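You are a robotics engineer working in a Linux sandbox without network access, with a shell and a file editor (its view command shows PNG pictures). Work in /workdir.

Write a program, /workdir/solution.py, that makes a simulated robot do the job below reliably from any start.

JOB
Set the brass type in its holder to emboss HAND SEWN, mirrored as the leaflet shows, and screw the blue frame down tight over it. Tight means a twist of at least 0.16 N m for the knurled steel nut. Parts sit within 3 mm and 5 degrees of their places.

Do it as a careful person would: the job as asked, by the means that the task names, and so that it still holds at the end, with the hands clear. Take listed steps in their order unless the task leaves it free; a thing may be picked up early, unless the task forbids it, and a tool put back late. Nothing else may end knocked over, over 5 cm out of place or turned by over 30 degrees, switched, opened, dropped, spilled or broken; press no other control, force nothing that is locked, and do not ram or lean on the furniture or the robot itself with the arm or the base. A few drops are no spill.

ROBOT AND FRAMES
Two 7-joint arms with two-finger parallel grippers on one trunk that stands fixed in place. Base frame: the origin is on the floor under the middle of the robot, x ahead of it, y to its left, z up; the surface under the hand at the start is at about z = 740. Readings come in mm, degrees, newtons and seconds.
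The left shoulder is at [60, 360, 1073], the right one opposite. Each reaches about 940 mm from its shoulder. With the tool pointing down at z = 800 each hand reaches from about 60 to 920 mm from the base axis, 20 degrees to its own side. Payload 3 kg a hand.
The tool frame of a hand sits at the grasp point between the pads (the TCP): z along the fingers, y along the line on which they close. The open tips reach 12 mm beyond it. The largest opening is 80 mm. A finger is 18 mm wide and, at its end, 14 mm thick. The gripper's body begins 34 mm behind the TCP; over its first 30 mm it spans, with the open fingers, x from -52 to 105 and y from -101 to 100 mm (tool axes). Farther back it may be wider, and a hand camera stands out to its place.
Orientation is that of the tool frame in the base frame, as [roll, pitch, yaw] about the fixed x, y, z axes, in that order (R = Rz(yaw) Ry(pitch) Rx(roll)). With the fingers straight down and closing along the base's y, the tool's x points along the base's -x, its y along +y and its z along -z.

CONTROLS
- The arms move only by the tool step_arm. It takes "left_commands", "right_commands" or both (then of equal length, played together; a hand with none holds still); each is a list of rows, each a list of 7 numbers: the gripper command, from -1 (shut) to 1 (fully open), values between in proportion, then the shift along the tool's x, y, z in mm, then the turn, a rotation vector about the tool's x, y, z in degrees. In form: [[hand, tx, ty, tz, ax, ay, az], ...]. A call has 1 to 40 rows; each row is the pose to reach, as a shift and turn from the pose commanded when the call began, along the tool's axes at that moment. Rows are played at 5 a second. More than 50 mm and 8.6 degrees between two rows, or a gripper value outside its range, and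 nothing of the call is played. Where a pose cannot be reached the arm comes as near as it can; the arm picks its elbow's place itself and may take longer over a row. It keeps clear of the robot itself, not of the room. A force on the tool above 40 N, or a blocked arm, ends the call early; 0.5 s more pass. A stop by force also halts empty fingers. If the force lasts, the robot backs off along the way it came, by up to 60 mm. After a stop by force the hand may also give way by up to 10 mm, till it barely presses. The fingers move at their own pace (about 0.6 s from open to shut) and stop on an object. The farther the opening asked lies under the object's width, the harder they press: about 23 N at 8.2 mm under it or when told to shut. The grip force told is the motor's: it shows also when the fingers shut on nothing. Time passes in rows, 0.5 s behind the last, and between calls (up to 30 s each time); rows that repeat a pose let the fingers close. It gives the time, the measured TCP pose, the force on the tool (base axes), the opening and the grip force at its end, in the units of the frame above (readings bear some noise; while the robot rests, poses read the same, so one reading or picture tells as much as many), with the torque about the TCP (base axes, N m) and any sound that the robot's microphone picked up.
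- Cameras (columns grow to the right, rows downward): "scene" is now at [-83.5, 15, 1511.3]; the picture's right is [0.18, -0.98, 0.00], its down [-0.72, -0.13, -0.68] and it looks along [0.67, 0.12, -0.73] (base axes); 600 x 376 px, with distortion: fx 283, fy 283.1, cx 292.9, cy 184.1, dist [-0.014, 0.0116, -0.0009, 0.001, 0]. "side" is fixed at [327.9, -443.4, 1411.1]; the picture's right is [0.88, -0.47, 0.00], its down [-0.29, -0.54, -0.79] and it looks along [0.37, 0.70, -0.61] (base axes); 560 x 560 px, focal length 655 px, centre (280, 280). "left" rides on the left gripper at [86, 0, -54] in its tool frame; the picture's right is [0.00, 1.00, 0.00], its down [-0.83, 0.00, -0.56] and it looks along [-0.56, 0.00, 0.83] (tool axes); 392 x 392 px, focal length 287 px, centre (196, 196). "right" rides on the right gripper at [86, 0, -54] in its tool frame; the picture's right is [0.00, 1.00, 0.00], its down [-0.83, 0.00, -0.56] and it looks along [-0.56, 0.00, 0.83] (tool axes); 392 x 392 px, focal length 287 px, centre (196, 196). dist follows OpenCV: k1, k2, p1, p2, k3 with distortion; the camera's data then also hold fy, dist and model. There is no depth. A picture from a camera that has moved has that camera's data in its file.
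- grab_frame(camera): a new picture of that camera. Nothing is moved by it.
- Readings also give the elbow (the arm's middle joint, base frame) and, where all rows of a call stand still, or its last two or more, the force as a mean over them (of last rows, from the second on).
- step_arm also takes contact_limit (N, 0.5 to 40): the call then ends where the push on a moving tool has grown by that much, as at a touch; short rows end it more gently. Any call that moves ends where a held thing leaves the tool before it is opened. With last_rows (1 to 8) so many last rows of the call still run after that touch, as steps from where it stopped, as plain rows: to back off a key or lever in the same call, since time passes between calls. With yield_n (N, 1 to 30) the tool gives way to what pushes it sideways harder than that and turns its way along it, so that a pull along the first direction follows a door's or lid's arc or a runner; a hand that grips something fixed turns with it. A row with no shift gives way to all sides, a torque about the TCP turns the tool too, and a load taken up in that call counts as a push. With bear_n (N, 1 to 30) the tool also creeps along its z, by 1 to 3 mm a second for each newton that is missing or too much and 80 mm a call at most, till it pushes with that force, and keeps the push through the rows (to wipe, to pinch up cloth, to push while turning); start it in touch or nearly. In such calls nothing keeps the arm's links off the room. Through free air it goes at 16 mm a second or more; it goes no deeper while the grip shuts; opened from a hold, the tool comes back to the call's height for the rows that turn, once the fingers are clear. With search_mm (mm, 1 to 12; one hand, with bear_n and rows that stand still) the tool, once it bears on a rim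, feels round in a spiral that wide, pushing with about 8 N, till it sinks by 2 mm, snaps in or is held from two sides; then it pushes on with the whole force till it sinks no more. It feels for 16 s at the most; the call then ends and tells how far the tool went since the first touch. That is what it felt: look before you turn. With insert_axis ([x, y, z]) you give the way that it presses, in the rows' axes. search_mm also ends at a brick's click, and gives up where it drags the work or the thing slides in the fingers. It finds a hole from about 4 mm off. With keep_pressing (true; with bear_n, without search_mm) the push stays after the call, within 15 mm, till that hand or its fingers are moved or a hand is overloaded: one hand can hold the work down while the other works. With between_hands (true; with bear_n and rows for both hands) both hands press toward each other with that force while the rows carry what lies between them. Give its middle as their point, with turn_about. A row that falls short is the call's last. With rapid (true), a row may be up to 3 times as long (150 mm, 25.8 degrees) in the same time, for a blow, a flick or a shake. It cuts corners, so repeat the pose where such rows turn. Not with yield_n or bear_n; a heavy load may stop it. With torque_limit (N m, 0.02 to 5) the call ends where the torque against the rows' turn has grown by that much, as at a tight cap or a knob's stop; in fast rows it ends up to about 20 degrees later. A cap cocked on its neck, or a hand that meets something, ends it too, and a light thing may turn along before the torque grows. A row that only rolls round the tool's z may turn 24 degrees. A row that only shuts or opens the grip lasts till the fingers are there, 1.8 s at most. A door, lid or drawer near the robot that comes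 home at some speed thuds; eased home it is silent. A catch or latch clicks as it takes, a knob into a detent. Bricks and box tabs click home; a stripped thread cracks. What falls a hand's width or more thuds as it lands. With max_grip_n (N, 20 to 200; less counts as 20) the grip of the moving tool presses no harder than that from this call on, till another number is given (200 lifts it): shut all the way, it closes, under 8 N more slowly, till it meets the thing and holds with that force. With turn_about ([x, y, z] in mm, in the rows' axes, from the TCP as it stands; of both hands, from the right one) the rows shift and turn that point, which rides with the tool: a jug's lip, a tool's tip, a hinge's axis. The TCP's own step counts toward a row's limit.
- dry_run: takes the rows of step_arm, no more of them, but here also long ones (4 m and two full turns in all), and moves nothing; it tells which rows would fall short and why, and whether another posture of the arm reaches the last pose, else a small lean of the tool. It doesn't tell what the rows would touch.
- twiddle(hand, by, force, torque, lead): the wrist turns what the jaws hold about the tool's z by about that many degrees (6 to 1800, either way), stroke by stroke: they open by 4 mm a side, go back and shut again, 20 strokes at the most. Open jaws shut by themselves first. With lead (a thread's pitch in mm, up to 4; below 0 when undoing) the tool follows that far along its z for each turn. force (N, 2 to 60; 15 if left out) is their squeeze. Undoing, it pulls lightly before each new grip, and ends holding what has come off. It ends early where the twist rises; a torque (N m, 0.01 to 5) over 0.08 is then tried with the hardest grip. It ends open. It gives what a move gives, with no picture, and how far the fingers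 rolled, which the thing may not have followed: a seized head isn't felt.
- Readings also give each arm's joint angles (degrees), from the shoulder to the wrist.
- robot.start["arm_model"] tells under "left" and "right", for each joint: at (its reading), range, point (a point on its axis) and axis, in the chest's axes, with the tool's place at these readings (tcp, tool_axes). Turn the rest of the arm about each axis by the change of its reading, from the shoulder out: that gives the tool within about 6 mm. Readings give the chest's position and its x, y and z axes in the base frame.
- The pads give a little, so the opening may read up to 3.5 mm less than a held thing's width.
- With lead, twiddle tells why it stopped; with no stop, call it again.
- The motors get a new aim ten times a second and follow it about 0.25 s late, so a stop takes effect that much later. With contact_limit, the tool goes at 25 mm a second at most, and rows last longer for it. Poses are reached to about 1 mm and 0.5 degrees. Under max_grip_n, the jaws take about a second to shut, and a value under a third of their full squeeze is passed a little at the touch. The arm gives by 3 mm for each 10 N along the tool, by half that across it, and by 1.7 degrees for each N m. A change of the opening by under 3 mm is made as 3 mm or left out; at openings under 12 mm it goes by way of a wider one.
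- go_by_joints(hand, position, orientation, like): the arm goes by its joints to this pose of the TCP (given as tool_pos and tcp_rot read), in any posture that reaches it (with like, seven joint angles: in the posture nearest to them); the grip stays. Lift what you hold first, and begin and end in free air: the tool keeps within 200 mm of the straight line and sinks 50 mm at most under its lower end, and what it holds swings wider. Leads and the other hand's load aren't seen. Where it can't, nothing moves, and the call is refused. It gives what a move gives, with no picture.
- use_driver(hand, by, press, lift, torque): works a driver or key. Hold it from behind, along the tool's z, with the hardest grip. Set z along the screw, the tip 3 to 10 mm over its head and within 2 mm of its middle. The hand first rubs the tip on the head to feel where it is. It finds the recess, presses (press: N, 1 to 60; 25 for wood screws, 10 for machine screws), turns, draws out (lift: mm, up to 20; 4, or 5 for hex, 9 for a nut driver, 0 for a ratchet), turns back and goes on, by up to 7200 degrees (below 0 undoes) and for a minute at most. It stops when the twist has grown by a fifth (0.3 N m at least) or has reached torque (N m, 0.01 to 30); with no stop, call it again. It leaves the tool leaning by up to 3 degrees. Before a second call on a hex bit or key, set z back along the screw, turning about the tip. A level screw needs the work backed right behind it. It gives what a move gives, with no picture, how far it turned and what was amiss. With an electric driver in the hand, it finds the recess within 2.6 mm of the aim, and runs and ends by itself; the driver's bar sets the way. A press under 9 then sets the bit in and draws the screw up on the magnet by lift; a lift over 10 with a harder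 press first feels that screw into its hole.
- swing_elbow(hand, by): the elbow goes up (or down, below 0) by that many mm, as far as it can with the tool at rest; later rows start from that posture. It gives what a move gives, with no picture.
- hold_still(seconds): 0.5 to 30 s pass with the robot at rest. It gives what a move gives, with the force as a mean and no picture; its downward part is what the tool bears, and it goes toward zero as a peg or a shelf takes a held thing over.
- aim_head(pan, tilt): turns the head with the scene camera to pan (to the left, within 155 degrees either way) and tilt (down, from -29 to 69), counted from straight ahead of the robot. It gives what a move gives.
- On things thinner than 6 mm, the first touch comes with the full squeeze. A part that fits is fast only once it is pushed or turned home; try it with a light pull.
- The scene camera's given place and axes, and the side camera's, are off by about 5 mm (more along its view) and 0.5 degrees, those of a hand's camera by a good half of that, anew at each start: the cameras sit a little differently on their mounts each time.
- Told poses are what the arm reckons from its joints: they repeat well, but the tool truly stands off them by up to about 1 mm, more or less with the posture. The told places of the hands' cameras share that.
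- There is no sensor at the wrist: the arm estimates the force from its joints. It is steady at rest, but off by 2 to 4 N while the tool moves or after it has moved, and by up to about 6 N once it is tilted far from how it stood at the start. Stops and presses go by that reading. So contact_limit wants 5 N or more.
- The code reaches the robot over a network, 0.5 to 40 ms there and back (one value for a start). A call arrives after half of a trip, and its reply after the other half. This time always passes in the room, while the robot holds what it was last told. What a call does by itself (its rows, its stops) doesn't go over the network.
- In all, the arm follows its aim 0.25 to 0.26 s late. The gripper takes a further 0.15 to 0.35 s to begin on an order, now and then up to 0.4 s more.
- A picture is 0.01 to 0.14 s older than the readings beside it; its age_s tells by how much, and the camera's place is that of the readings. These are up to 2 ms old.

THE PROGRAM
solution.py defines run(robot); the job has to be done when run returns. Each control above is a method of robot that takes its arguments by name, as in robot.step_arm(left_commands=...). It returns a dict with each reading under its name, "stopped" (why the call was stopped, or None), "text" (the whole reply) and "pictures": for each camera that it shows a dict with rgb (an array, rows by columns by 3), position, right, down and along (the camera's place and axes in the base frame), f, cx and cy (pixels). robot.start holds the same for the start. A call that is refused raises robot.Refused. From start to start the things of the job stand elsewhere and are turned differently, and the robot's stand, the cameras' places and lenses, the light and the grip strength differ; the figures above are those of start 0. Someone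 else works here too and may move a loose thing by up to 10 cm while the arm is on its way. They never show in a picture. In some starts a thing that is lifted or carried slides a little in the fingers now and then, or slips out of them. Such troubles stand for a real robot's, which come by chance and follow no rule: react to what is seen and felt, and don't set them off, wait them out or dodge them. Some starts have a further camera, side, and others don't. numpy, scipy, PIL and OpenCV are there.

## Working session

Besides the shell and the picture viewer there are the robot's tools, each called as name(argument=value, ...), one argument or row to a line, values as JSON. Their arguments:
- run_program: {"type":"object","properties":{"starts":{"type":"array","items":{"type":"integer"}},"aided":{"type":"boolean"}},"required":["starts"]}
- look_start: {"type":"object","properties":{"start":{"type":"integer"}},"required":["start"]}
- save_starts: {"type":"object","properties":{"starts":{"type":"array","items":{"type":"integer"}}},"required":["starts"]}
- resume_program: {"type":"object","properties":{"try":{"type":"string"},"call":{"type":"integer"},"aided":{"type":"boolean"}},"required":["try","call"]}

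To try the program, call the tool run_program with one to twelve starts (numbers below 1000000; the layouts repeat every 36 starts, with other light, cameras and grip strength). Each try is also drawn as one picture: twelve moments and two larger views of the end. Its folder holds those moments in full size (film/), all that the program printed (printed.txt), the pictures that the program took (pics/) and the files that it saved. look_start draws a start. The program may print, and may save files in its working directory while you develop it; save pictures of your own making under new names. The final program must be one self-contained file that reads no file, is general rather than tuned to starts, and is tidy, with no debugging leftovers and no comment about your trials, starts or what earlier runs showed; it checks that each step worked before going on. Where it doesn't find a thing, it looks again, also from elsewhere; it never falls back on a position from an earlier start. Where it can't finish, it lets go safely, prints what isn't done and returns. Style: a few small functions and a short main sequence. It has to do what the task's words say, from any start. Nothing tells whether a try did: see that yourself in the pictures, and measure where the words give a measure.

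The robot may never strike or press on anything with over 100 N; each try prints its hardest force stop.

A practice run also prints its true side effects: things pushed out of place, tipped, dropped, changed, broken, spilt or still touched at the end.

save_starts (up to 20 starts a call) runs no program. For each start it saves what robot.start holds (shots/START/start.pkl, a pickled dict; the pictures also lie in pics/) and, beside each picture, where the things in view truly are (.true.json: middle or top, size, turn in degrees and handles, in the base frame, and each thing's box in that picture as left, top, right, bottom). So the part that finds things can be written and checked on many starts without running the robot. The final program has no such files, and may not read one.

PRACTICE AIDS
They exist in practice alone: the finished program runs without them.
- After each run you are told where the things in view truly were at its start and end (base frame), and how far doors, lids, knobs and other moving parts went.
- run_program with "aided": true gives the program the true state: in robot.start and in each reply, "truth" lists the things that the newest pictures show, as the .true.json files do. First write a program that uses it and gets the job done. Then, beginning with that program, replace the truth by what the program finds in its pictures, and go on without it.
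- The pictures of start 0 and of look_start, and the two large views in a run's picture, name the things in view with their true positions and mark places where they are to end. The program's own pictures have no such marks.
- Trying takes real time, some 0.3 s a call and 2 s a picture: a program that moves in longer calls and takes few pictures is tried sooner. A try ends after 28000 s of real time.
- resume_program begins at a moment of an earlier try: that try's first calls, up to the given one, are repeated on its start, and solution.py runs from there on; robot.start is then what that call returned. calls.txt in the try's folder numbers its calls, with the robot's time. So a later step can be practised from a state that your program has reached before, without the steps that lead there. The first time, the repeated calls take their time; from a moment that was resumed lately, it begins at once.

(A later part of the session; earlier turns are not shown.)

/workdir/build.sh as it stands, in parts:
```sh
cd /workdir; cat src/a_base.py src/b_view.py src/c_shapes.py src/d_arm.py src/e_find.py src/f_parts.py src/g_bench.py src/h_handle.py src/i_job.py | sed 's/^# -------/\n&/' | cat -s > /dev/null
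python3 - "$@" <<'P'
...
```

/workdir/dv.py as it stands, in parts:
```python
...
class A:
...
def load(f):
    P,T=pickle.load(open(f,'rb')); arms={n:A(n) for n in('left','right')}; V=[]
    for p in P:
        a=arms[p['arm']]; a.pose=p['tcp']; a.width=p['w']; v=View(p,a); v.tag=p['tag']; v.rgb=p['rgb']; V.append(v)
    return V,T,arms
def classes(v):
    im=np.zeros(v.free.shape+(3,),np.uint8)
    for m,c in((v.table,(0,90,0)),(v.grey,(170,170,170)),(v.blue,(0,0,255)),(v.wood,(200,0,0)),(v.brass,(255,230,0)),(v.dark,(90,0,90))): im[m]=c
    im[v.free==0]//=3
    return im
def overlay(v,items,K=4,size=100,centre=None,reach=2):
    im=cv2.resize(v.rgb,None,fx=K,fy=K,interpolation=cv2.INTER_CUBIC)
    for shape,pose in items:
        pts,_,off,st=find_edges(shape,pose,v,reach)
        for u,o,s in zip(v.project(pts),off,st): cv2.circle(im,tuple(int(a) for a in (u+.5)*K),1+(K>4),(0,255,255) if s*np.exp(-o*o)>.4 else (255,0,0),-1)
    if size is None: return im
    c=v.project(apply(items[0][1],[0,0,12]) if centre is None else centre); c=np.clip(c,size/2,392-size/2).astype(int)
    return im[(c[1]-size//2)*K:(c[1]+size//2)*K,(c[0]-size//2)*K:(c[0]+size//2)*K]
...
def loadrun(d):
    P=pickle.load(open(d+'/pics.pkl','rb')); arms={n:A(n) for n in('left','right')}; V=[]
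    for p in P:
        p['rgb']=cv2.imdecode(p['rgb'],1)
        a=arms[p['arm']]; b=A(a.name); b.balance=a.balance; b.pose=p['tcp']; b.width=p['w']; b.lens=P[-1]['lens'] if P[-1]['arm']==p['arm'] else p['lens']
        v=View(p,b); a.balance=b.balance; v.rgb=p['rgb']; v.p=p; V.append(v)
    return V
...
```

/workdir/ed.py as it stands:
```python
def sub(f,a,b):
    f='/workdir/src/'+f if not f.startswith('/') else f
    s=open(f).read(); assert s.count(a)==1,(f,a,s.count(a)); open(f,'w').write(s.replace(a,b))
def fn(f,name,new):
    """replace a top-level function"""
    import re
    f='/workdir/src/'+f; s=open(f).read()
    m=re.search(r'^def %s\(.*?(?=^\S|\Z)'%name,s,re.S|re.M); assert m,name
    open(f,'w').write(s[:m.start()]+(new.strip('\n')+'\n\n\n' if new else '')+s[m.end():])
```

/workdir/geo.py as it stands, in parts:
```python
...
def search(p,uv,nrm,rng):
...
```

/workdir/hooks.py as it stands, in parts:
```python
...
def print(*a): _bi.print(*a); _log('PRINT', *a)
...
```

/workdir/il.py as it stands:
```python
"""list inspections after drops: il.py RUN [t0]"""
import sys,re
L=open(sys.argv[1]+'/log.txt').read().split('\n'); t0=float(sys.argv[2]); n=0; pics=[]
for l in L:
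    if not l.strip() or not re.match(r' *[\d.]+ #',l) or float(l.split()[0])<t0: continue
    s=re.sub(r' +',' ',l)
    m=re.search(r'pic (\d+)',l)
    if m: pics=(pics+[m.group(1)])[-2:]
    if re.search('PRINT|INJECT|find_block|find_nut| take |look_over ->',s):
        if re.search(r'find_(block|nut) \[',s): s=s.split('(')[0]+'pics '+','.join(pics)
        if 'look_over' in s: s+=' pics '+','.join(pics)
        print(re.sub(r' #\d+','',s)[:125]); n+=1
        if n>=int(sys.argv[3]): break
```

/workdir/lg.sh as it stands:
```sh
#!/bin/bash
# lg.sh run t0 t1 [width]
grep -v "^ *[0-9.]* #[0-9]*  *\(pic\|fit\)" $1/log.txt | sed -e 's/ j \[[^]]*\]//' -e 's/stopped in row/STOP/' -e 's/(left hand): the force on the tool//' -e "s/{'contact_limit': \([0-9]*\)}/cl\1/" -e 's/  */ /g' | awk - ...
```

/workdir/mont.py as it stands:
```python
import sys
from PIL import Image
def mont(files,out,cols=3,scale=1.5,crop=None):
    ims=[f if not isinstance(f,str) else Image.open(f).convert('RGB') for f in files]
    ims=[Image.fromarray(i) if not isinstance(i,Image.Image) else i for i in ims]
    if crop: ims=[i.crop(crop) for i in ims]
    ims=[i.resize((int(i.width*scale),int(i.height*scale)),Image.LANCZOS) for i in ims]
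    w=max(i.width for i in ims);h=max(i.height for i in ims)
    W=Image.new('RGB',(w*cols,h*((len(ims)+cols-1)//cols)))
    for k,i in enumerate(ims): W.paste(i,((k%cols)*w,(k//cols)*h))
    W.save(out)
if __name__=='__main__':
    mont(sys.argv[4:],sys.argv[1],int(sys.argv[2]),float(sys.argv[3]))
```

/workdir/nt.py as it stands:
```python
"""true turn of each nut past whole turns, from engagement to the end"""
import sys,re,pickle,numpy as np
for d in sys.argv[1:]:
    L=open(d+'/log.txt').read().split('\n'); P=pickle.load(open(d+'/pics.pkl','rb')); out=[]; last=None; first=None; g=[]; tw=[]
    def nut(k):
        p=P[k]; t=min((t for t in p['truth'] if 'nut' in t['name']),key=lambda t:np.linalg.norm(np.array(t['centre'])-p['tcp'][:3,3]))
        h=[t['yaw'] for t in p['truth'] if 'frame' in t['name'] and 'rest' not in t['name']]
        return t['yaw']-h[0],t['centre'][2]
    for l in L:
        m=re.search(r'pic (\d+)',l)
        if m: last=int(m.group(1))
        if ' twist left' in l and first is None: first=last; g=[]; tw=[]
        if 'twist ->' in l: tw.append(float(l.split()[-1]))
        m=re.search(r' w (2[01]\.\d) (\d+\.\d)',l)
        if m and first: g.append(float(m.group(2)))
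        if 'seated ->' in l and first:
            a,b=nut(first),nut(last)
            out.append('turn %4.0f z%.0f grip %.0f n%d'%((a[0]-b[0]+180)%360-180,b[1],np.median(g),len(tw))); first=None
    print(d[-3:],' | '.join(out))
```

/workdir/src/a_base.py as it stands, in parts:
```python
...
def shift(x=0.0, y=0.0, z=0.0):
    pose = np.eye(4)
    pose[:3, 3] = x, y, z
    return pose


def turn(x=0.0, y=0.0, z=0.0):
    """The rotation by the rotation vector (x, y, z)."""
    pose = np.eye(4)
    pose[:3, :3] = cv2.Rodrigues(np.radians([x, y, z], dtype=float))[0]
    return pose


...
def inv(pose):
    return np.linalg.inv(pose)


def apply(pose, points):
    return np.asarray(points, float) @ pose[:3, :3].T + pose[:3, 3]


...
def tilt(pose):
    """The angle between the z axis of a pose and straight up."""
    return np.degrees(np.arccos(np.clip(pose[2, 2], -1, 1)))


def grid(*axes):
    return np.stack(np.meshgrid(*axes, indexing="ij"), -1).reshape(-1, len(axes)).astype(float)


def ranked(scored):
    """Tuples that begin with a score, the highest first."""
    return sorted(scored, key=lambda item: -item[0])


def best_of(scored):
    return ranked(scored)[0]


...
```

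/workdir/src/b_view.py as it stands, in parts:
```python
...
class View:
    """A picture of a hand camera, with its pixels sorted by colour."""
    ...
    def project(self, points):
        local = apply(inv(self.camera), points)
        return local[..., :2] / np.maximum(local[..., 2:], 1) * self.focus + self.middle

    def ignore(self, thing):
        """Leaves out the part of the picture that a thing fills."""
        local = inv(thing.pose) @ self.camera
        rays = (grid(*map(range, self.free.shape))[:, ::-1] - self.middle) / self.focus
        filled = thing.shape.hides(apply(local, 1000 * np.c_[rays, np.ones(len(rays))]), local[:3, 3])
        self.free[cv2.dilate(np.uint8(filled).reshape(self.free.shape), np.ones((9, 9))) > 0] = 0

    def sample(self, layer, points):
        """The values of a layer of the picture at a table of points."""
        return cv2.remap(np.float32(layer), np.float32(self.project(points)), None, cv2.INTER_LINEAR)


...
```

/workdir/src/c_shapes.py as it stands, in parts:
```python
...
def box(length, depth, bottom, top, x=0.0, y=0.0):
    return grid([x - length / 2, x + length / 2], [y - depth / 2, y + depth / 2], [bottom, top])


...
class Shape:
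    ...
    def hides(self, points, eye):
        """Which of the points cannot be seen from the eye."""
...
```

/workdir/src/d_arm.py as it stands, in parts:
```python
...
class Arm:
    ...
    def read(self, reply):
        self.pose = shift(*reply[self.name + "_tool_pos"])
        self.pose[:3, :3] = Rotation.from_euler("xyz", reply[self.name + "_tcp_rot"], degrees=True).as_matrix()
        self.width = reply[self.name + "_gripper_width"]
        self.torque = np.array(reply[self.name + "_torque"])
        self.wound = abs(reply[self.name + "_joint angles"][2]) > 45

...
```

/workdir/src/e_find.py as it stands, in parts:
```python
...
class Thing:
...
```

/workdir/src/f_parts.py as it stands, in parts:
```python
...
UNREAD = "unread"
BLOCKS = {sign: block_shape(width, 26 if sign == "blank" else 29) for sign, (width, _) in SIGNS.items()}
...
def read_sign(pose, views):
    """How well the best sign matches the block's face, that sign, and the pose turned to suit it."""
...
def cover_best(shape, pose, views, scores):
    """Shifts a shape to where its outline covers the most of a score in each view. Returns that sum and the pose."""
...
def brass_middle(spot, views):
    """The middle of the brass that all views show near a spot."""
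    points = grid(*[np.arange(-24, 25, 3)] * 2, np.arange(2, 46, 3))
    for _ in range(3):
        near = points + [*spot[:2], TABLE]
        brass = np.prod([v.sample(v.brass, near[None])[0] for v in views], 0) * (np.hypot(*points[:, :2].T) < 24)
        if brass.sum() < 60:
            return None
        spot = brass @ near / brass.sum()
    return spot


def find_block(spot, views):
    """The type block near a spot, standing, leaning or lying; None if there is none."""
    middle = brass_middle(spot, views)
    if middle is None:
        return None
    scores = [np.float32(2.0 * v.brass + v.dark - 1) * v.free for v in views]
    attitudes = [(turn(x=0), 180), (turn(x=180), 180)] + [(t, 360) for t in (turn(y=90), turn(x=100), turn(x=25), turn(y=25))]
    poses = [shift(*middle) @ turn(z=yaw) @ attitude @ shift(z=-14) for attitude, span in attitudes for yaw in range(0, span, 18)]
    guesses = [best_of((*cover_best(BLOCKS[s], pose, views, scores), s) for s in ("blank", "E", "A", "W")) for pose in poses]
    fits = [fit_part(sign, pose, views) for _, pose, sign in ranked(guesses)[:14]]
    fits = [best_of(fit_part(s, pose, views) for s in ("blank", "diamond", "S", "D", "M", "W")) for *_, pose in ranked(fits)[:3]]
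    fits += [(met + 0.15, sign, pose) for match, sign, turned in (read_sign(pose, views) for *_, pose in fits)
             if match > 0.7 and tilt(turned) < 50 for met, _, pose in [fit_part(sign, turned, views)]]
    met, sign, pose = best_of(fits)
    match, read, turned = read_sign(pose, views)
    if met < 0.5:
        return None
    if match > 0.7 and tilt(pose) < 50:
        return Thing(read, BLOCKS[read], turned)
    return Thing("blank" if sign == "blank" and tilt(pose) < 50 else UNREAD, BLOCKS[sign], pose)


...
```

```bash
cd /workdir && cat > cr.py <<'E'
"""crops: cr.py run:pic:x,y,z ..."""
from dv import *
ims=[]; C={}
for a in sys.argv[1:]:
    r,ks,p=a.split(':'); d=glob.glob(f'runs/{r[:3]}_start{r[3:]}')[0]
    V=C.setdefault(d,None) or loadrun(d); C[d]=V
    for k in ks.split(','):
        v=V[int(k)]; c=v.project(np.array(p.split(','),float)); c=np.clip(c,80,312).astype(int)
        im=cv2.resize(v.rgb[c[1]-80:c[1]+80,c[0]-80:c[0]+80],None,fx=2,fy=2,interpolation=cv2.INTER_CUBIC)
        cv2.putText(im,f'{r[3:]}:{k}',(4,16),0,.6,(255,255,255),2); ims.append(im)
while len(ims)%4: ims.append(ims[0]*0)
cv2.imwrite('v.png',np.vstack([np.hstack(ims[i:i+4]) for i in range(0,len(ims),4)])[...,::-1])
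E
python3 cr.py 024217:126,127:585,287,760 024223:79,80:685,42,770 024224:101,102:585,190,745 024226:120,121:560,326,752 024228:104,105:547,105,765 024229:90,91:672,111,779 024218:52,53:685,295,770 024231:60,61:664,225,770
```

```text
Traceback (most recent call last):
  File "/workdir/cr.py", line 2, in <module>
    from dv import *
  File "/workdir/dv.py", line 6, in <module>
    if os.path.exists(f'/workdir/src/{f}.py'): exec(compile(open(f'/workdir/src/{f}.py').read(),f'src/{f}.py','exec'))
                                               ~~~~^^^^^^^^^^^^^^^^^^^^^^^^^^^^^^^^^^^^^^^^^^^^^^^^^^^^^^^^^^^^^^^^^^^
  File "src/a_base.py", line 13, in <module>
    from scipy.spatial import ConvexHull
  File "scipy/spatial/_ckdtree.pyx", line 11, in init scipy.spatial._ckdtree
  File "/workdir/nt.py", line 4, in <module>
    L=open(d+'/log.txt').read().split('\n'); P=pickle.load(open(d+'/pics.pkl','rb')); out=[]; last=None; first=None; g=[]; tw=[]
      ~~~~^^^^^^^^^^^^^^
FileNotFoundError: [Errno 2] No such file or directory: '024217:126,127:585,287,760/log.txt'
```

View /workdir/v.png

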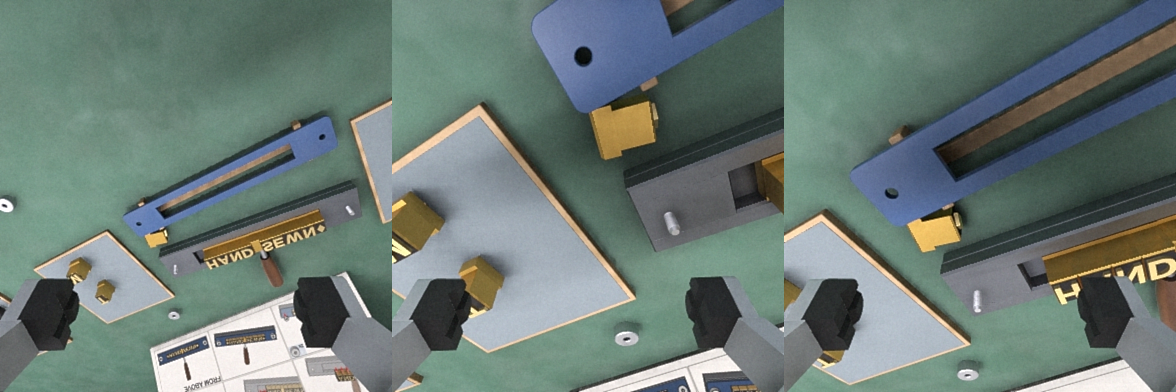

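```bash
cd /workdir && mv nt.py nutturn.py && rm -rf __pycache__ && python3 cr.py 024217:126,127:585,287,760 024223:79,80:685,42,770 024224:101,102:585,190,745 024226:120,121:560,326,752 024228:104,105:547,105,765 024229:90,91:672,111,779 024218:52,53:685,295,770 024231:60,61:664,225,770 2>&1 | tail -3
```

```text
(no output)
```

View /workdir/v.png

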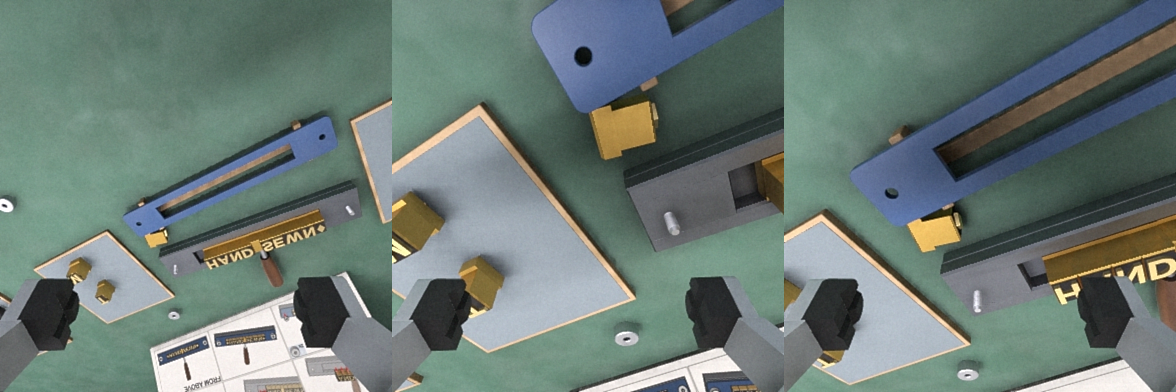

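```bash
cd /workdir && ls -la v.png cr.py nutturn.py; sed -i "s/cv2.imwrite('v.png'/cv2.imwrite(os.environ.get('O','v.png')/" cr.py; O=c1.png python3 cr.py 024217:126,127:585,287,760 024223:79,80:685,42,770 024224:101,102:585,190,745 024226:120,121:560,326,752 024228:104,105:547,105,765 024229:90,91:672,111,779 024218:52,53:685,295,770 024231:60,61:664,225,770 2>&1 | tail -3; ls -la c1.png
```

```text
-rw-r--r-- 1 agent agent    657 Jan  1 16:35 cr.py
-rw-r--r-- 1 agent agent   1100 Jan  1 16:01 nutturn.py
-rw-r--r-- 1 agent agent 712681 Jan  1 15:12 v.png
ls: cannot access 'c1.png': No such file or directory
```

```bash
cd /workdir && export OMP_NUM_THREADS=1 OPENBLAS_NUM_THREADS=1; O=c1.png python3 cr.py 024217:126,127:585,287,760 024223:79,80:685,42,770 024224:101,102:585,190,745 024226:120,121:560,326,752 024228:104,105:547,105,765 024229:90,91:672,111,779 024218:52,53:685,295,770 024231:60,61:664,225,770; echo "rc $?"; ls -la c1.png; free -m
```

```text
rc 137
               total        used        free      shared  buff/cache   available
Mem:            3984         235        3849          13          47        3749
Swap:              0           0           0bash:  8413 Killed                     O=c1.png python3 cr.py 024217:126,127:585,287,760 024223:79,80:685,42,770 024224:101,102:585,190,745 024226:120,121:560,326,752 024228:104,105:547,105,765 024229:90,91:672,111,779 024218:52,53:685,295,770 024231:60,61:664,225,770
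ls: cannot access 'c1.png': No such file or directory
```

```bash
cd /workdir && export OMP_NUM_THREADS=1 OPENBLAS_NUM_THREADS=1; cat >> dv.py <<'E'
def rundir(r): return glob.glob(f'/workdir/runs/{r[:3]}_start{r[3:]}')[0]
def views_of(d,ks,P=None):
    P=P or pickle.load(open(d+'/pics.pkl','rb')); V=[]
    def mk(p,bal):
        p=dict(p,rgb=cv2.imdecode(p['rgb'],1)); b=A(p['arm']); b.balance=bal; b.pose=p['tcp']; b.width=p['w']; b.lens=[q for q in P if q['arm']==p['arm']][-1]['lens'] if np.allclose(p['lens'],np.eye(4)) else p['lens']
        v=View(p,b); v.rgb=p['rgb']; v.p=p; return v
    return [mk(P[k],mk(next(q for q in P if q['arm']==P[k]['arm']),None).arm.balance) for k in ks]
def sheet(ims,out,cols=4):
    ims=list(ims)
    while len(ims)%cols: ims.append(ims[0]*0)
    cv2.imwrite(out,np.vstack([np.hstack(ims[i:i+cols]) for i in range(0,len(ims),cols)])[...,::-1])
E
cat > cr.py <<'E'
"""crops: cr.py out run:pic:x,y,z ..."""
from dv import *
ims=[]
for a in sys.argv[2:]:
    r,ks,p=a.split(':'); ks=[int(k) for k in ks.split(',')]
    for k,v in zip(ks,views_of(rundir(r),ks)):
        c=v.project(np.array(p.split(','),float)); c=np.clip(c,80,312).astype(int)
        im=cv2.resize(v.rgb[c[1]-80:c[1]+80,c[0]-80:c[0]+80],None,fx=2,fy=2,interpolation=cv2.INTER_CUBIC)
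        cv2.putText(im,f'{r[3:]}:{k}',(4,16),0,.6,(255,255,255),2); ims.append(im)
sheet(ims,sys.argv[1])
E
python3 cr.py c1.png 024217:126,127:585,287,760 024223:79,80:685,42,770 024224:101,102:585,190,745 024226:120,121:560,326,752 024228:104,105:547,105,765 024229:90,91:672,111,779 024218:52,53:685,295,770 024231:60,61:664,225,770; ls -la c1.png
```

```text
-rw-r--r-- 1 agent agent 1826270 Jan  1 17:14 c1.png
```

View /workdir/c1.png

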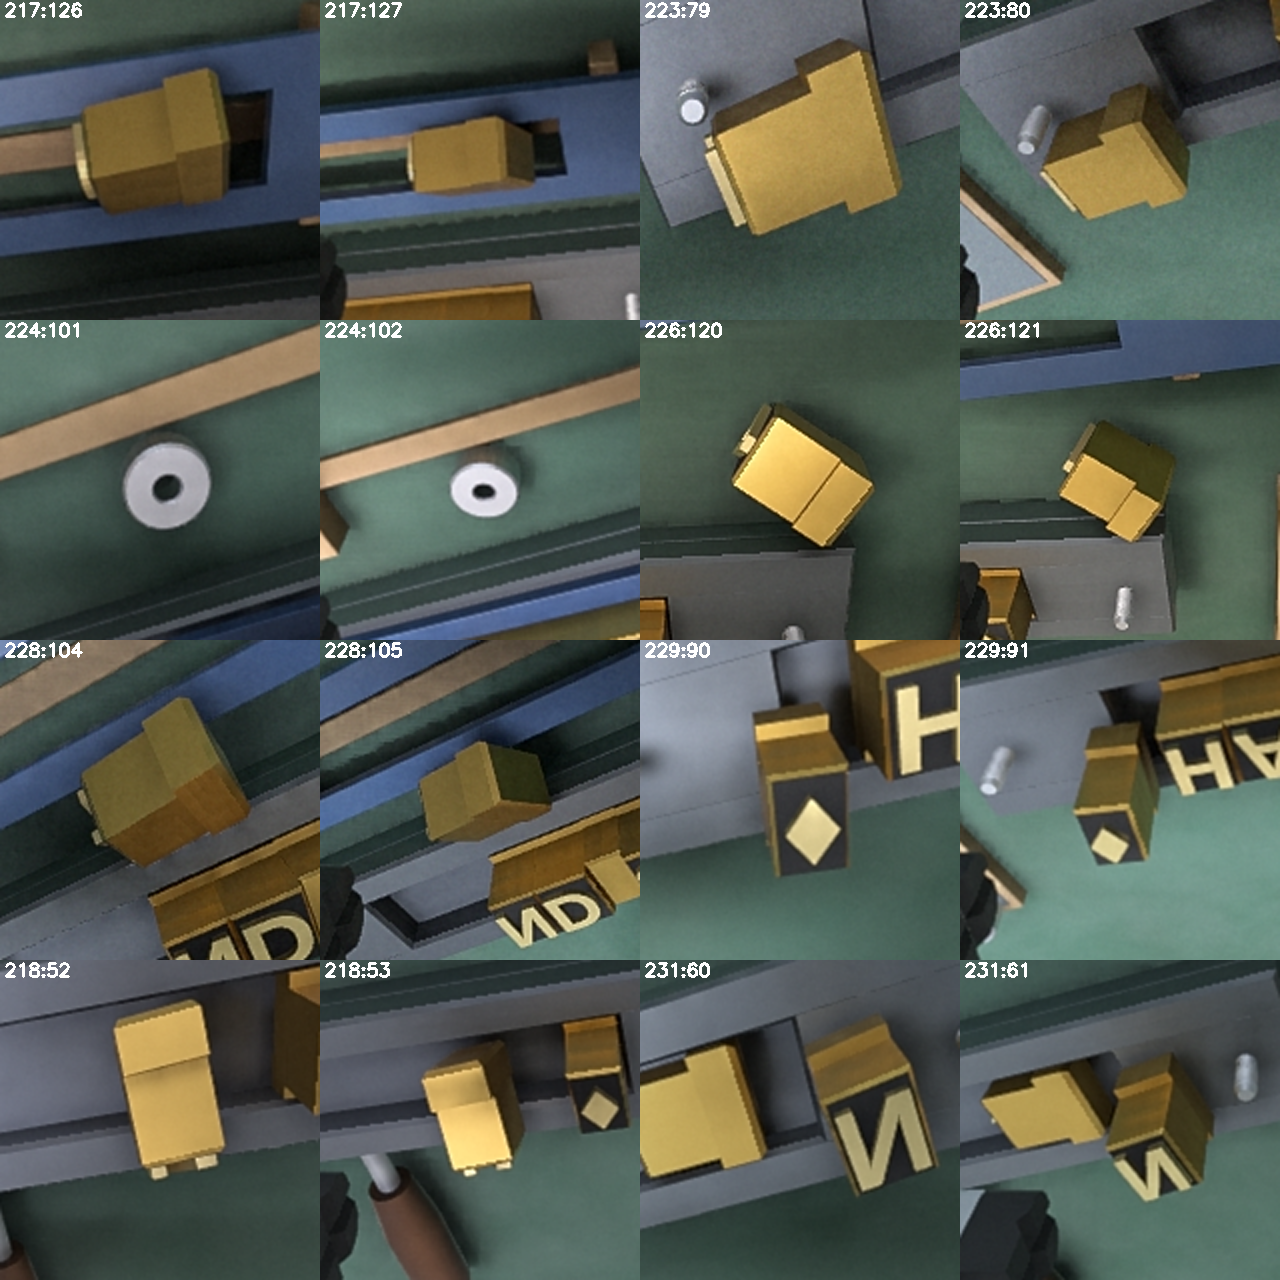

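```bash
cd /workdir && export OMP_NUM_THREADS=1 OPENBLAS_NUM_THREADS=1; ./lg.sh runs/024_start223 443 452 125; echo ...; python3 il.py runs/024_start223 520 22 | grep -v "look_over\|find_block \[" | head -12; echo; ./lg.sh runs/024_start226 709 719 125; python3 cr.py c2.png 024224:99,100:570,238,745 024224:99,100:570,140,745
```

```text
 443.7 #304 UNWIND left [ 620.3 580.1 1079.7] [-15. 9. -7. 106. 1. 66. -22.] None
 443.7 #306 take unread<[681.9 57.3 31.9] y45.2 t91.3> G(right <[681. 32.3 40.3] y-91.3 t148.7> o36)
 448.4 #307 . r 21 [682.6 32.9 832.7] F [-0.9 -1.8 0.6] Tz 0.12 w 35.3 0.1 
 451.2 #309 . r 9 cl12 [681.7 24.7 790.5] F [-1.2 -2. 1.1] Tz 0.05 w 35.6 0.7 STOP 7 (right hand): the force on the tool chan
 451.2 #309 PRINT Trying again: the fingers met something on their way to the unread
 451.2 #309 recover the fingers met something on their way to the unread
...
 534.5 find_block -> unread<[682.3 56.6 31.1] y56.7 t91.5>
 534.5 take unread<[682.3 56.6 31.1] y56.7 t91.5> G(right <[681.2 31.6 40.2] y-92.0 t148.4> o36)
 541.9 PRINT Trying again: the fingers met something on their way to the unread
 561.8 find_block -> unread<[682.2 56.7 32.6] y55.9 t91.6>
 561.8 take unread<[682.2 56.7 32.6] y55.9 t91.6> G(right <[681.2 31.8 40.2] y-91.8 t148.4> o36)
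 591.0 find_block -> H<[393.9 10.9 -0.1] y-96.9 t0.0>
 597.2 take H<[393.9 10.9 -0.1] y-96.9 t0.0> G(left <[393.7 9. 24.9] y83.1 t180.0> o31)
 609.3 PRINT Trying again: the holder is no longer where it was
 622.5 find_block -> H<[393.4 7. -0.2] y-98.5 t0.0>
 631.0 take H<[393.4 7. -0.2] y-98.5 t0.0> G(left <[393.4 7. 24.8] y81.5 t180.0> o36)
 651.5 find_block -> H<[392.9 7. -0.1] y-87.5 t0.0>
 651.5 take H<[392.9 7. -0.1] y-87.5 t0.0> G(left <[392.9 7. 24.9] y92.5 t180.0> o36)

 709.1 #484 . l 5 [525.5 352.7 836.1] F [-4.3 -0.9 -1. ] Tz 0.11 w 80.0 0.1 
 709.1 #485 find_block [557.5 325. 740. ] ( )
 709.1 #485 find_block -> unread<[565.3 337.2 15.8] y-34.6 t100.7>
 709.1 #485 restage unread<[565.3 337.2 15.8] y-34.6 t100.7>
 709.1 #487 take unread<[565.3 337.2 15.8] y-34.6 t100.7> G(left <[551.4 316.9 35.3] y-124.5 t159.3> o24)
 713.6 #488 . l 15 [551.4 316.2 825.4] F [-2.5 -0.6 -1.7] Tz 0.25 w 23.7 0.0 
 716.6 #490 . l 8 cl12 [551.8 316.7 775.3] F [-3.2 -0.1 -1.8] Tz 0.1 w 23.7 0.0 
 718.1 #491 . l 2 [551.8 316.8 775.3] F [-3.3 -0.2 -1.6] Tz 0.11 w 0.0 18.3 
 718.1 #491 PRINT Trying again: the fingers did not shut on the unread
 718.1 #491 recover the fingers did not shut on the unread
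```

View /workdir/c2.png

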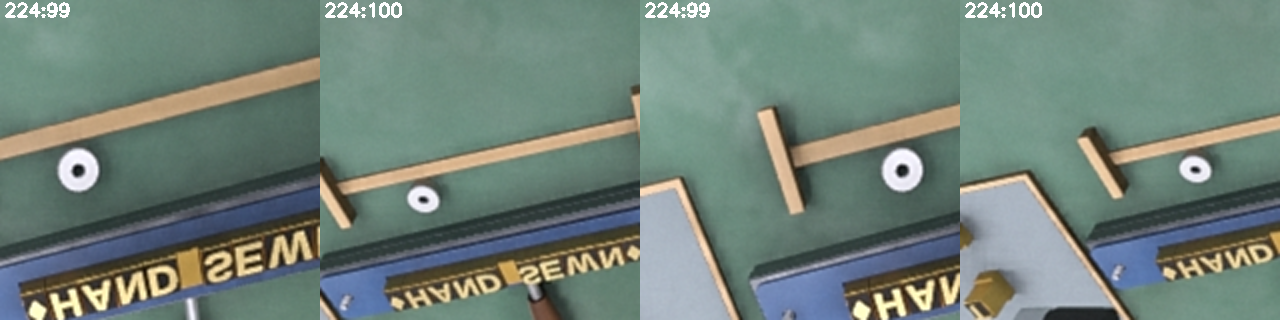

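```bash
cd /workdir && export OMP_NUM_THREADS=1 OPENBLAS_NUM_THREADS=1; cat > t23.py <<'E'
from dv import *
d=rundir('024224'); P=pickle.load(open(d+'/pics.pkl','rb'))
print([(t['name'],t['centre'],t['yaw'],t.get('size')) for t in P[100]['truth'] if 'rest' in t['name']])
V=views_of(d,[99,100,101,102],P); ims=[]
pose=shift(568,238,754)@turn(z=-90)
bodies=[box(196,10,-14,-11)]+[box(8,56,-14,0,x=x) for x in (-100,100)]
for v,c in zip([V[0],V[1],V[1],V[3]],[(568,138,750),(568,138,750),(568,338,750),(568,190,745)]):
    K=5; im=cv2.resize(v.rgb,None,fx=K,fy=K,interpolation=cv2.INTER_CUBIC)
    for b in bodies:
        u=(v.project(apply(pose,b))+.5)*K
        for i in range(8):
            for j in (1,2,4):
                if not i&j: cv2.line(im,tuple(int(a) for a in u[i]),tuple(int(a) for a in u[i+j]),(255,0,0),1)
    c=np.clip(v.project(np.array(c,float)),40,352).astype(int); ims.append(im[(c[1]-40)*K:(c[1]+40)*K,(c[0]-40)*K:(c[0]+40)*K])
sheet(ims,'c3.png')
E
python3 t23.py; grep -h "frame rest" -A0 ov.txt | head -3 | cut -c1-200; python3 - <<'E'
import json,glob
for s in (0,1,2,5):
    for f in sorted(glob.glob(f'/workdir/shots/{s}/**/*scene.true.json',recursive=True))[:1]:
        T=json.load(open(f)); T=T if isinstance(T,list) else T.get('things',T)
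        print([{k:v for k,v in t.items() if k!='box'} for t in T if 'frame' in t['name']])
E
```

```text
[]
[{'name': 'blue clamp frame', 'centre': [619.0, 236.0, 756.0], 'size': [285.0, 44.0, 5.0], 'yaw': -88.0, 'tilt': 0, 'foot_top_z': [754.0, 759.0]}]
[{'name': 'blue clamp frame', 'centre': [585.0, 219.0, 756.0], 'size': [285.0, 44.0, 5.0], 'yaw': -90.0, 'tilt': 0, 'foot_top_z': [754.0, 759.0]}]
[{'name': 'blue clamp frame', 'centre': [580.0, 258.0, 756.0], 'size': [285.0, 44.0, 5.0], 'yaw': -89.0, 'tilt': 0, 'foot_top_z': [754.0, 759.0]}]
[{'name': 'blue clamp frame', 'centre': [515.0, 100.0, 756.0], 'size': [285.0, 44.0, 5.0], 'yaw': -90.0, 'tilt': 0, 'foot_top_z': [754.0, 759.0]}]
```

View /workdir/c3.png

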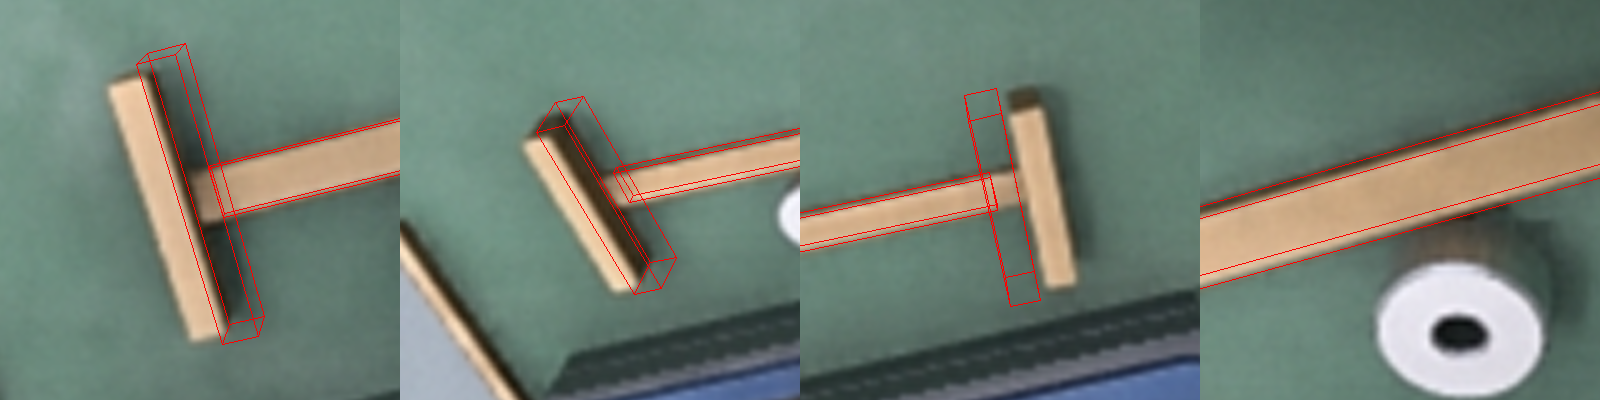

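```bash
cd /workdir && export OMP_NUM_THREADS=1 OPENBLAS_NUM_THREADS=1; cat > mkcases.py <<'E'
"""collect find_block calls: mkcases.py out rundirs"""
import sys,re,pickle,numpy as np
C=[]
for d in sys.argv[2:]:
    P=pickle.load(open(d+'/pics.pkl','rb')); pics=[]; after=False; seen=[]
    first={a:next(p for p in P if p['arm']==a) for a in ('left','right')}
    for l in open(d+'/log.txt'):
        m=re.search(r'pic (\d+)',l)
        if m: pics=(pics+[int(m.group(1))])[-2:]
        if 'slipped out' in l and 'PRINT' in l: after=True
        if ' take ' in l: after=False
        m=re.search(r'find_block \[([^]]*)\]',l)
        if m:
            spot=np.array(m.group(1).split(),float)
            if sum(np.linalg.norm(spot-s)<10 for s in seen)>=3: continue
            seen.append(spot)
            ps=[dict(P[k],fits=[]) for k in pics]
            C.append(dict(id=f'{d[5:8]}{d[14:]}:{pics[0]},{pics[1]}',spot=spot,P=[dict(first[ps[0]['arm']],lens=ps[0]['lens'])]+ps,after=after))
pickle.dump(C,open(sys.argv[1],'wb')); print(len(C),sum(c['after'] for c in C))
E
python3 mkcases.py cases.pkl runs/022_start* runs/024_start*
cat > t24.py <<'E'
"""find_block vs truth: t24.py drop|normal|ID... """
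from dv import *
NAME=lambda t:'diamond' if 'diamond' in t['name'] else 'blank' if 'blank' in t['name'] else t['name'].split()[1].upper()
def setup(c):
    V=views_of(None,[1,2],c['P']); T={}
    for p in c['P'][1:]: T.update({tuple(t['centre']):t for t in p['truth'] if 'block' in t['name']})
    T=list(T.values()); known=[]; free=[]
    for t in T:
        if t['tilt']<3 and t['centre'][2]==(765 if NAME(t)=='blank' else 768):
            known.append(Thing(NAME(t),BLOCKS[NAME(t)],shift(*t['centre'][:2],752)@turn(z=t['yaw'])))
        else: free.append(t)
    t=min(free,key=lambda t:np.linalg.norm((t['centre']-c['spot'])[:2]),default=None)
    if t and np.linalg.norm((t['centre']-c['spot'])[:2])>25: t=None
    return V,known,t
def judge(p,t):
    if not t: return 'ok' if p is None else 'PHANTOM'
    if p is None: return 'NONE'
    mid=apply(p.pose,[0,0,13 if NAME(t)=='blank' else 16]); e=np.linalg.norm(mid-t['centre'])
    if e>3.5 or abs(tilt(p.pose)-t['tilt'])>7: return 'OFF %.1f'%e
    if t['tilt']<45 and p.name!=NAME(t): return 'SIGN'
    return 'ok'
if __name__=='__main__':
    C=pickle.load(open('cases.pkl','rb')); a=sys.argv[1]
    C=[c for c in C if c['after']] if a=='drop' else [c for c in C if not c['after']][int(sys.argv[2])::int(sys.argv[3])] if a=='normal' else [c for c in C if c['id'].split(',')[0] in sys.argv]
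    R=Counter(); t0=time.time()
    for c in C:
        V,known,t=setup(c)
        if not os.environ.get('NOMASK'):
            for v in V:
                for k in known: v.ignore(k)
        p=find_block(c['spot'],V); r=judge(p,t); R[r.split()[0]]+=1
        if r!='ok' or len(C)<9: print(c['id'],r,t and (NAME(t),t['centre'],t['tilt']),p and (p.name,p.middle,round(tilt(p.pose))),flush=True)
    print(dict(R),'%.1f s each'%((time.time()-t0)/len(C)))
E
NOMASK=1 timeout 550 python3 t24.py drop
```

```text
389 43
024217:52,53 NONE ('N', [615.0, 220.0, 763.0], 96) None
024217:54,55 NONE ('N', [615.0, 220.0, 763.0], 96) None
024217:78,79 NONE ('N', [614.0, 220.0, 763.0], 96) None
024217:126,127 NONE ('D', [582.0, 285.0, 762.0], 96) None
024217:128,129 NONE ('D', [582.0, 285.0, 762.0], 96) None
024218:52,53 OFF 4.4 ('N', [679.0, 294.0, 770.0], 65) ('unread', array([676.79, 296.09, 768.47]), 99)
024226:89,90 OFF 5.5 ('N', [505.0, 267.0, 766.0], 50) ('unread', array([501.26, 266.22, 762.8 ]), 156)
024228:104,105 NONE ('A', [545.0, 105.0, 765.0], 96) None
024228:106,107 NONE ('A', [545.0, 105.0, 765.0], 96) None
024228:120,121 NONE ('A', [545.0, 105.0, 765.0], 96) None
024229:90,91 OFF 29.8 ('diamond', [672.0, 111.0, 779.0], 0) ('H', array([664.42, 137.43, 766.22]), 0)
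024231:60,61 NONE ('N', [662.0, 238.0, 779.0], 0) None
024231:62,63 NONE ('N', [662.0, 238.0, 779.0], 0) None
{'ok': 30, 'NONE': 10, 'OFF': 3} 1.4 s each
```

```bash
cd /workdir && export OMP_NUM_THREADS=1 OPENBLAS_NUM_THREADS=1; python3 - <<'E'
from ed import *
sub('b_view.py','''        local = inv(thing.pose) @ self.camera
        rays = (grid(*map(range, self.free.shape))[:, ::-1] - self.middle) / self.focus
        filled = thing.shape.hides(apply(local, 1000 * np.c_[rays, np.ones(len(rays))]), local[:3, 3])
        self.free[cv2.dilate(np.uint8(filled).reshape(self.free.shape), np.ones((9, 9))) > 0] = 0
''','''        local = inv(thing.pose) @ self.camera
        pixels = grid(*[range(0, size, 3) for size in self.free.shape])
        rays = np.c_[(pixels[:, ::-1] - self.middle) / self.focus, np.ones(len(pixels))]
        filled = np.zeros_like(self.free)
        filled[tuple(np.int32(pixels).T)] = thing.shape.hides(apply(local, 1000 * rays), local[:3, 3])
        self.free[cv2.dilate(filled, np.ones((9, 9))) > 0] = 0
''')
sub('f_parts.py','np.arange(2, 46, 3))','np.arange(2, 62, 3))')
sub('f_parts.py','v.sample(v.brass, near[None])','v.sample(v.brass * v.free, near[None])')
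sub('f_parts.py','''    attitudes = [(turn(x=0), 180), (turn(x=180), 180)] + [(t, 360) for t in (turn(y=90), turn(x=100), turn(x=25), turn(y=25))]
    poses = [shift(*middle) @ turn(z=yaw) @ attitude @ shift(z=-14) for attitude, span in attitudes for yaw in range(0, span, 18)]
''','''    attitudes = [(0, 0), (180, 0), *product((28, 60, 95, 125, 155), (0, 45, 90, 135))]
    poses = [shift(*middle) @ turn(z=yaw) @ turn(x=lean) @ turn(z=spin) @ shift(z=-14)
             for lean, spin in attitudes for yaw in range(0, 360 if lean % 180 else 180, 18)]
''')
sub('f_parts.py','ranked(guesses)[:14]]','ranked(guesses)[:30]]')
E
(timeout 570 python3 t24.py drop > o1.txt &  timeout 570 python3 t24.py normal 0 4 > o2.txt; wait); cat o1.txt; echo; cat o2.txt
```

```text
024228:104,105 NONE ('A', [545.0, 105.0, 765.0], 96) None
024228:120,121 OFF 3.8 ('A', [545.0, 105.0, 765.0], 96) ('unread', array([546.45, 107.27, 768.47]), 95)
024231:60,61 NONE ('N', [662.0, 238.0, 779.0], 0) None
024231:62,63 OFF 17.8 ('N', [662.0, 238.0, 779.0], 0) ('unread', array([662.98, 230.91, 764.09]), 132)
{'ok': 39, 'NONE': 2, 'OFF': 2} 4.9 s each

{'ok': 87} 4.6 s each
```

```bash
cd /workdir && export OMP_NUM_THREADS=1 OPENBLAS_NUM_THREADS=1; cat > t25.py <<'E'
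exec(open('t24.py').read().split("if __name__")[0])
C=[c for c in pickle.load(open('cases.pkl','rb')) if c['id'].split(',')[0] in sys.argv]
_fp=fit_part; ims=[]
for c in C:
    V,known,t=setup(c); F=[]
    for v in V:
        for k in known: v.ignore(k)
    def fit_part(*a): r=_fp(*a); F.append(r); return r
    p=find_block(c['spot'],V); met,s,pose=best_of(F)
    print(c['id'],t['centre'],t['tilt'],'middle',brass_middle(c['spot'],V),[(round(m,2),s,apply(q,[0,0,16]).round(),round(tilt(q))) for m,s,q in ranked(F)[:3]])
    for v in V:
        ims.append(overlay(v,[(BLOCKS[s],pose)],K=2,size=150,centre=np.array(t['centre'],float)))
        v.rgb=classes(v); ims.append(overlay(v,[(BLOCKS[s],pose)],K=2,size=150,centre=np.array(t['centre'],float)))
sheet(ims,'c4.png')
E
python3 t25.py 024228:104 024228:120 024231:60
```

```text
Traceback (most recent call last):
  File "/workdir/t25.py", line 9, in <module>
    p=find_block(c['spot'],V); met,s,pose=best_of(F)
                                          ~~~~~~~^^^
  File "src/a_base.py", line 114, in best_of
    return ranked(scored)[0]
           ~~~~~~~~~~~~~~^^^
IndexError: list index out of range
```

View /workdir/c4.png

```text
The path /workdir/c4.png does not exist. Please provide a valid path.
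```

```bash
cd /workdir && export OMP_NUM_THREADS=1 OPENBLAS_NUM_THREADS=1; sed -i "s/met,s,pose=best_of(F)/met,s,pose=best_of(F+[(0,'A',shift(0,0,0))])/" t25.py; python3 t25.py 024228:104 024228:120 024231:60
```

```text
024228:104,105 [545.0, 105.0, 765.0] 96 middle [545.87 105.   762.44] []
024228:120,121 [545.0, 105.0, 765.0] 96 middle [545.88 105.12 762.67] []
024231:60,61 [662.0, 238.0, 779.0] 0 middle [663.23 238.69 771.71] []
```

View /workdir/c4.png

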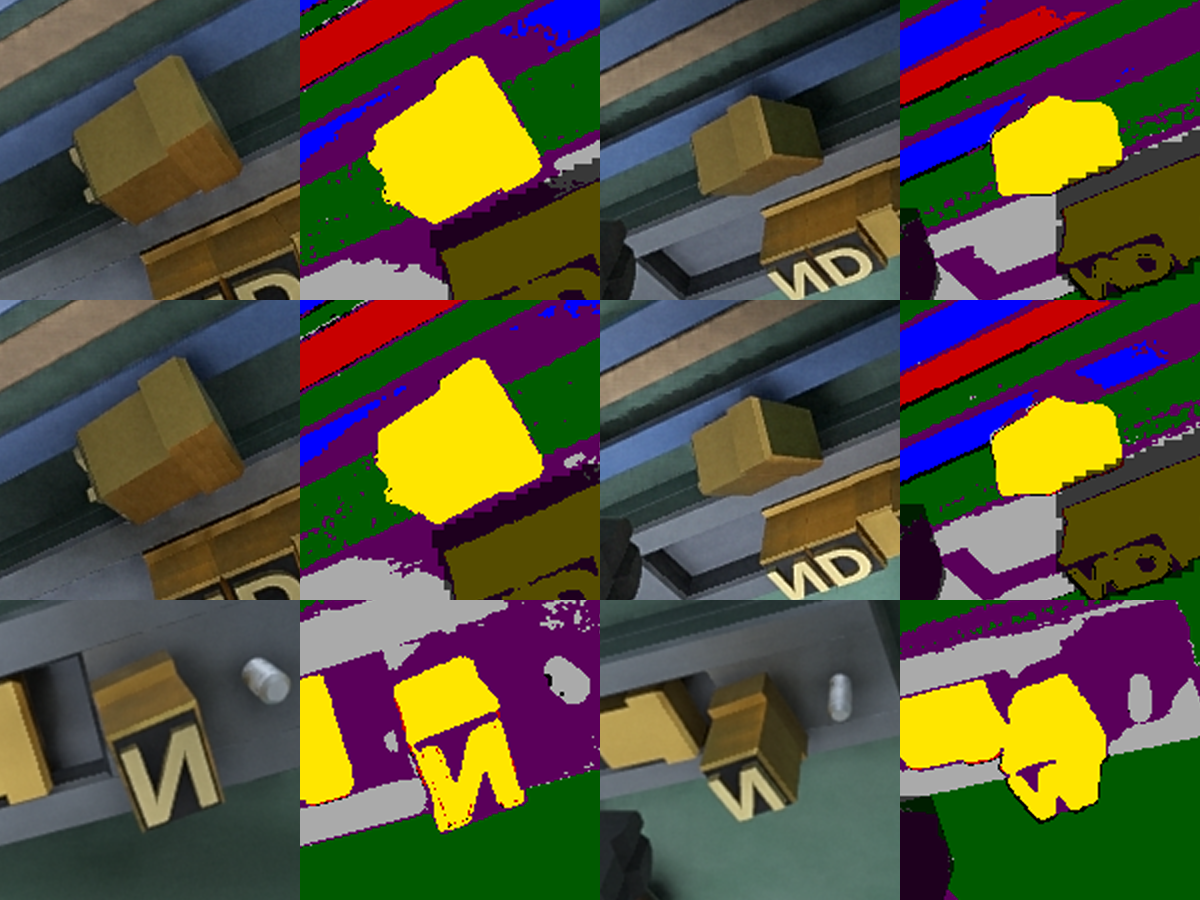

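```bash
cd /workdir && export OMP_NUM_THREADS=1 OPENBLAS_NUM_THREADS=1; sed -i "s/    p=find_block(c\['spot'\],V); met/    import dv; dv.fit_part=fit_part; p=find_block(c['spot'],V); met/; /classes(v)/d" t25.py; python3 t25.py 024228:104 024228:120 024231:60 024231:62; mv c4.png c5.png
```

```text
024228:104,105 [545.0, 105.0, 765.0] 96 middle [545.87 105.   762.44] [(np.float64(0.49), 'M', array([545., 105., 766.]), 95), (np.float64(0.48), 'M', array([547., 108., 763.]), 126), (np.float64(0.47), 'D', array([544., 105., 767.]), 96)]
024228:120,121 [545.0, 105.0, 765.0] 96 middle [545.88 105.12 762.67] [(np.float64(0.52), 'W', array([547., 106., 768.]), 95), (np.float64(0.51), 'M', array([545., 106., 766.]), 95), (np.float64(0.5), 'M', array([547., 109., 763.]), 126)]
024231:60,61 [662.0, 238.0, 779.0] 0 middle [663.23 238.69 771.71] [(np.float64(0.37), 'S', array([655., 242., 783.]), 101), (np.float64(0.37), 'diamond', array([656., 241., 779.]), 174), (np.float64(0.36), 'D', array([656., 242., 782.]), 99)]
024231:62,63 [662.0, 238.0, 779.0] 0 middle [661.25 229.9  769.15] [(np.float64(0.54), 'M', array([663., 230., 763.]), 132), (np.float64(0.5), 'D', array([663., 229., 764.]), 132), (np.float64(0.5), 'M', array([663., 233., 761.]), 100)]
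```

View /workdir/c5.png

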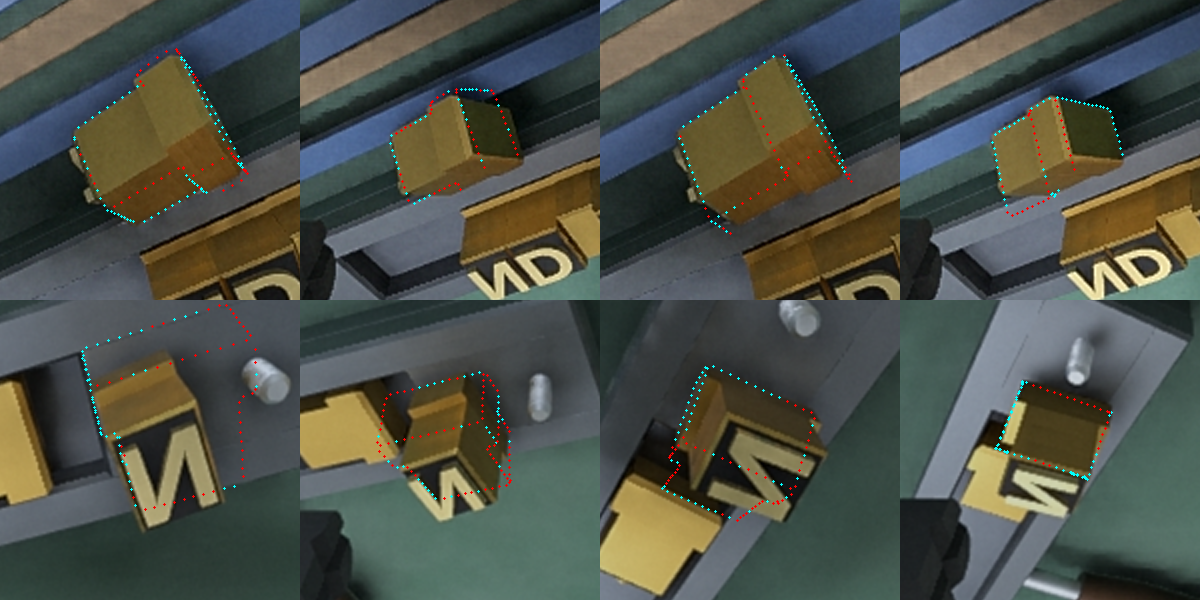

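```bash
cd /workdir && export OMP_NUM_THREADS=1 OPENBLAS_NUM_THREADS=1; python3 - <<'E'
from ed import *
fn('f_parts.py','find_block','''
def guess_block(middle, views):
    """For each way in which a block may lie, the poses and signs whose outlines cover the brass best."""
    scores = [np.float32(2.0 * v.brass + 0.7 * v.dark - 1) * v.free for v in views]
    for lean, spin in [(0, 0), (180, 0), *product((28, 60, 95, 125, 155), (0, 45, 90, 135))]:
        poses = [shift(*middle) @ turn(z=yaw) @ turn(x=lean) @ turn(z=spin) @ shift(z=-14) for yaw in range(0, 360, 18)]
        guesses = [best_of((*cover_best(BLOCKS[sign], pose, views, scores), sign) for sign in ("blank", "E", "A", "W"))
                   for pose in poses[:20 if lean % 180 else 10]]
        yield from ranked(guesses)[:3]


def find_block(spot, views):
    """The type block near a spot, standing, leaning or lying; None if there is none."""
    middle = brass_middle(spot, views)
    if middle is None:
        return None
    fits = [fit_part(sign, pose, views) for _, pose, sign in guess_block(middle, views)]
    fits = [best_of(fit_part(s, pose, views) for s in ("blank", "diamond", "S", "D", "M", "W")) for *_, pose in ranked(fits)[:5]]
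    fits += [(met + 0.15, sign, pose) for match, sign, turned in (read_sign(pose, views) for *_, pose in fits)
             if match > 0.7 and tilt(turned) < 50 for met, _, pose in [fit_part(sign, turned, views)]]
    met, sign, pose = best_of(fits)
    match, read, turned = read_sign(pose, views)
    if met < 0.5:
        return None
    if match > 0.7 and tilt(pose) < 50:
        return Thing(read, BLOCKS[read], turned)
    return Thing("blank" if sign == "blank" and tilt(pose) < 50 else UNREAD, BLOCKS[sign], pose)
''')
E
(timeout 570 python3 t24.py drop > o1.txt &  timeout 570 python3 t24.py normal 1 5 > o2.txt; wait); cat o1.txt; echo; cat o2.txt
```

```text
024228:104,105 NONE ('A', [545.0, 105.0, 765.0], 96) None
{'ok': 42, 'NONE': 1} 5.4 s each

{'ok': 69} 5.3 s each
```

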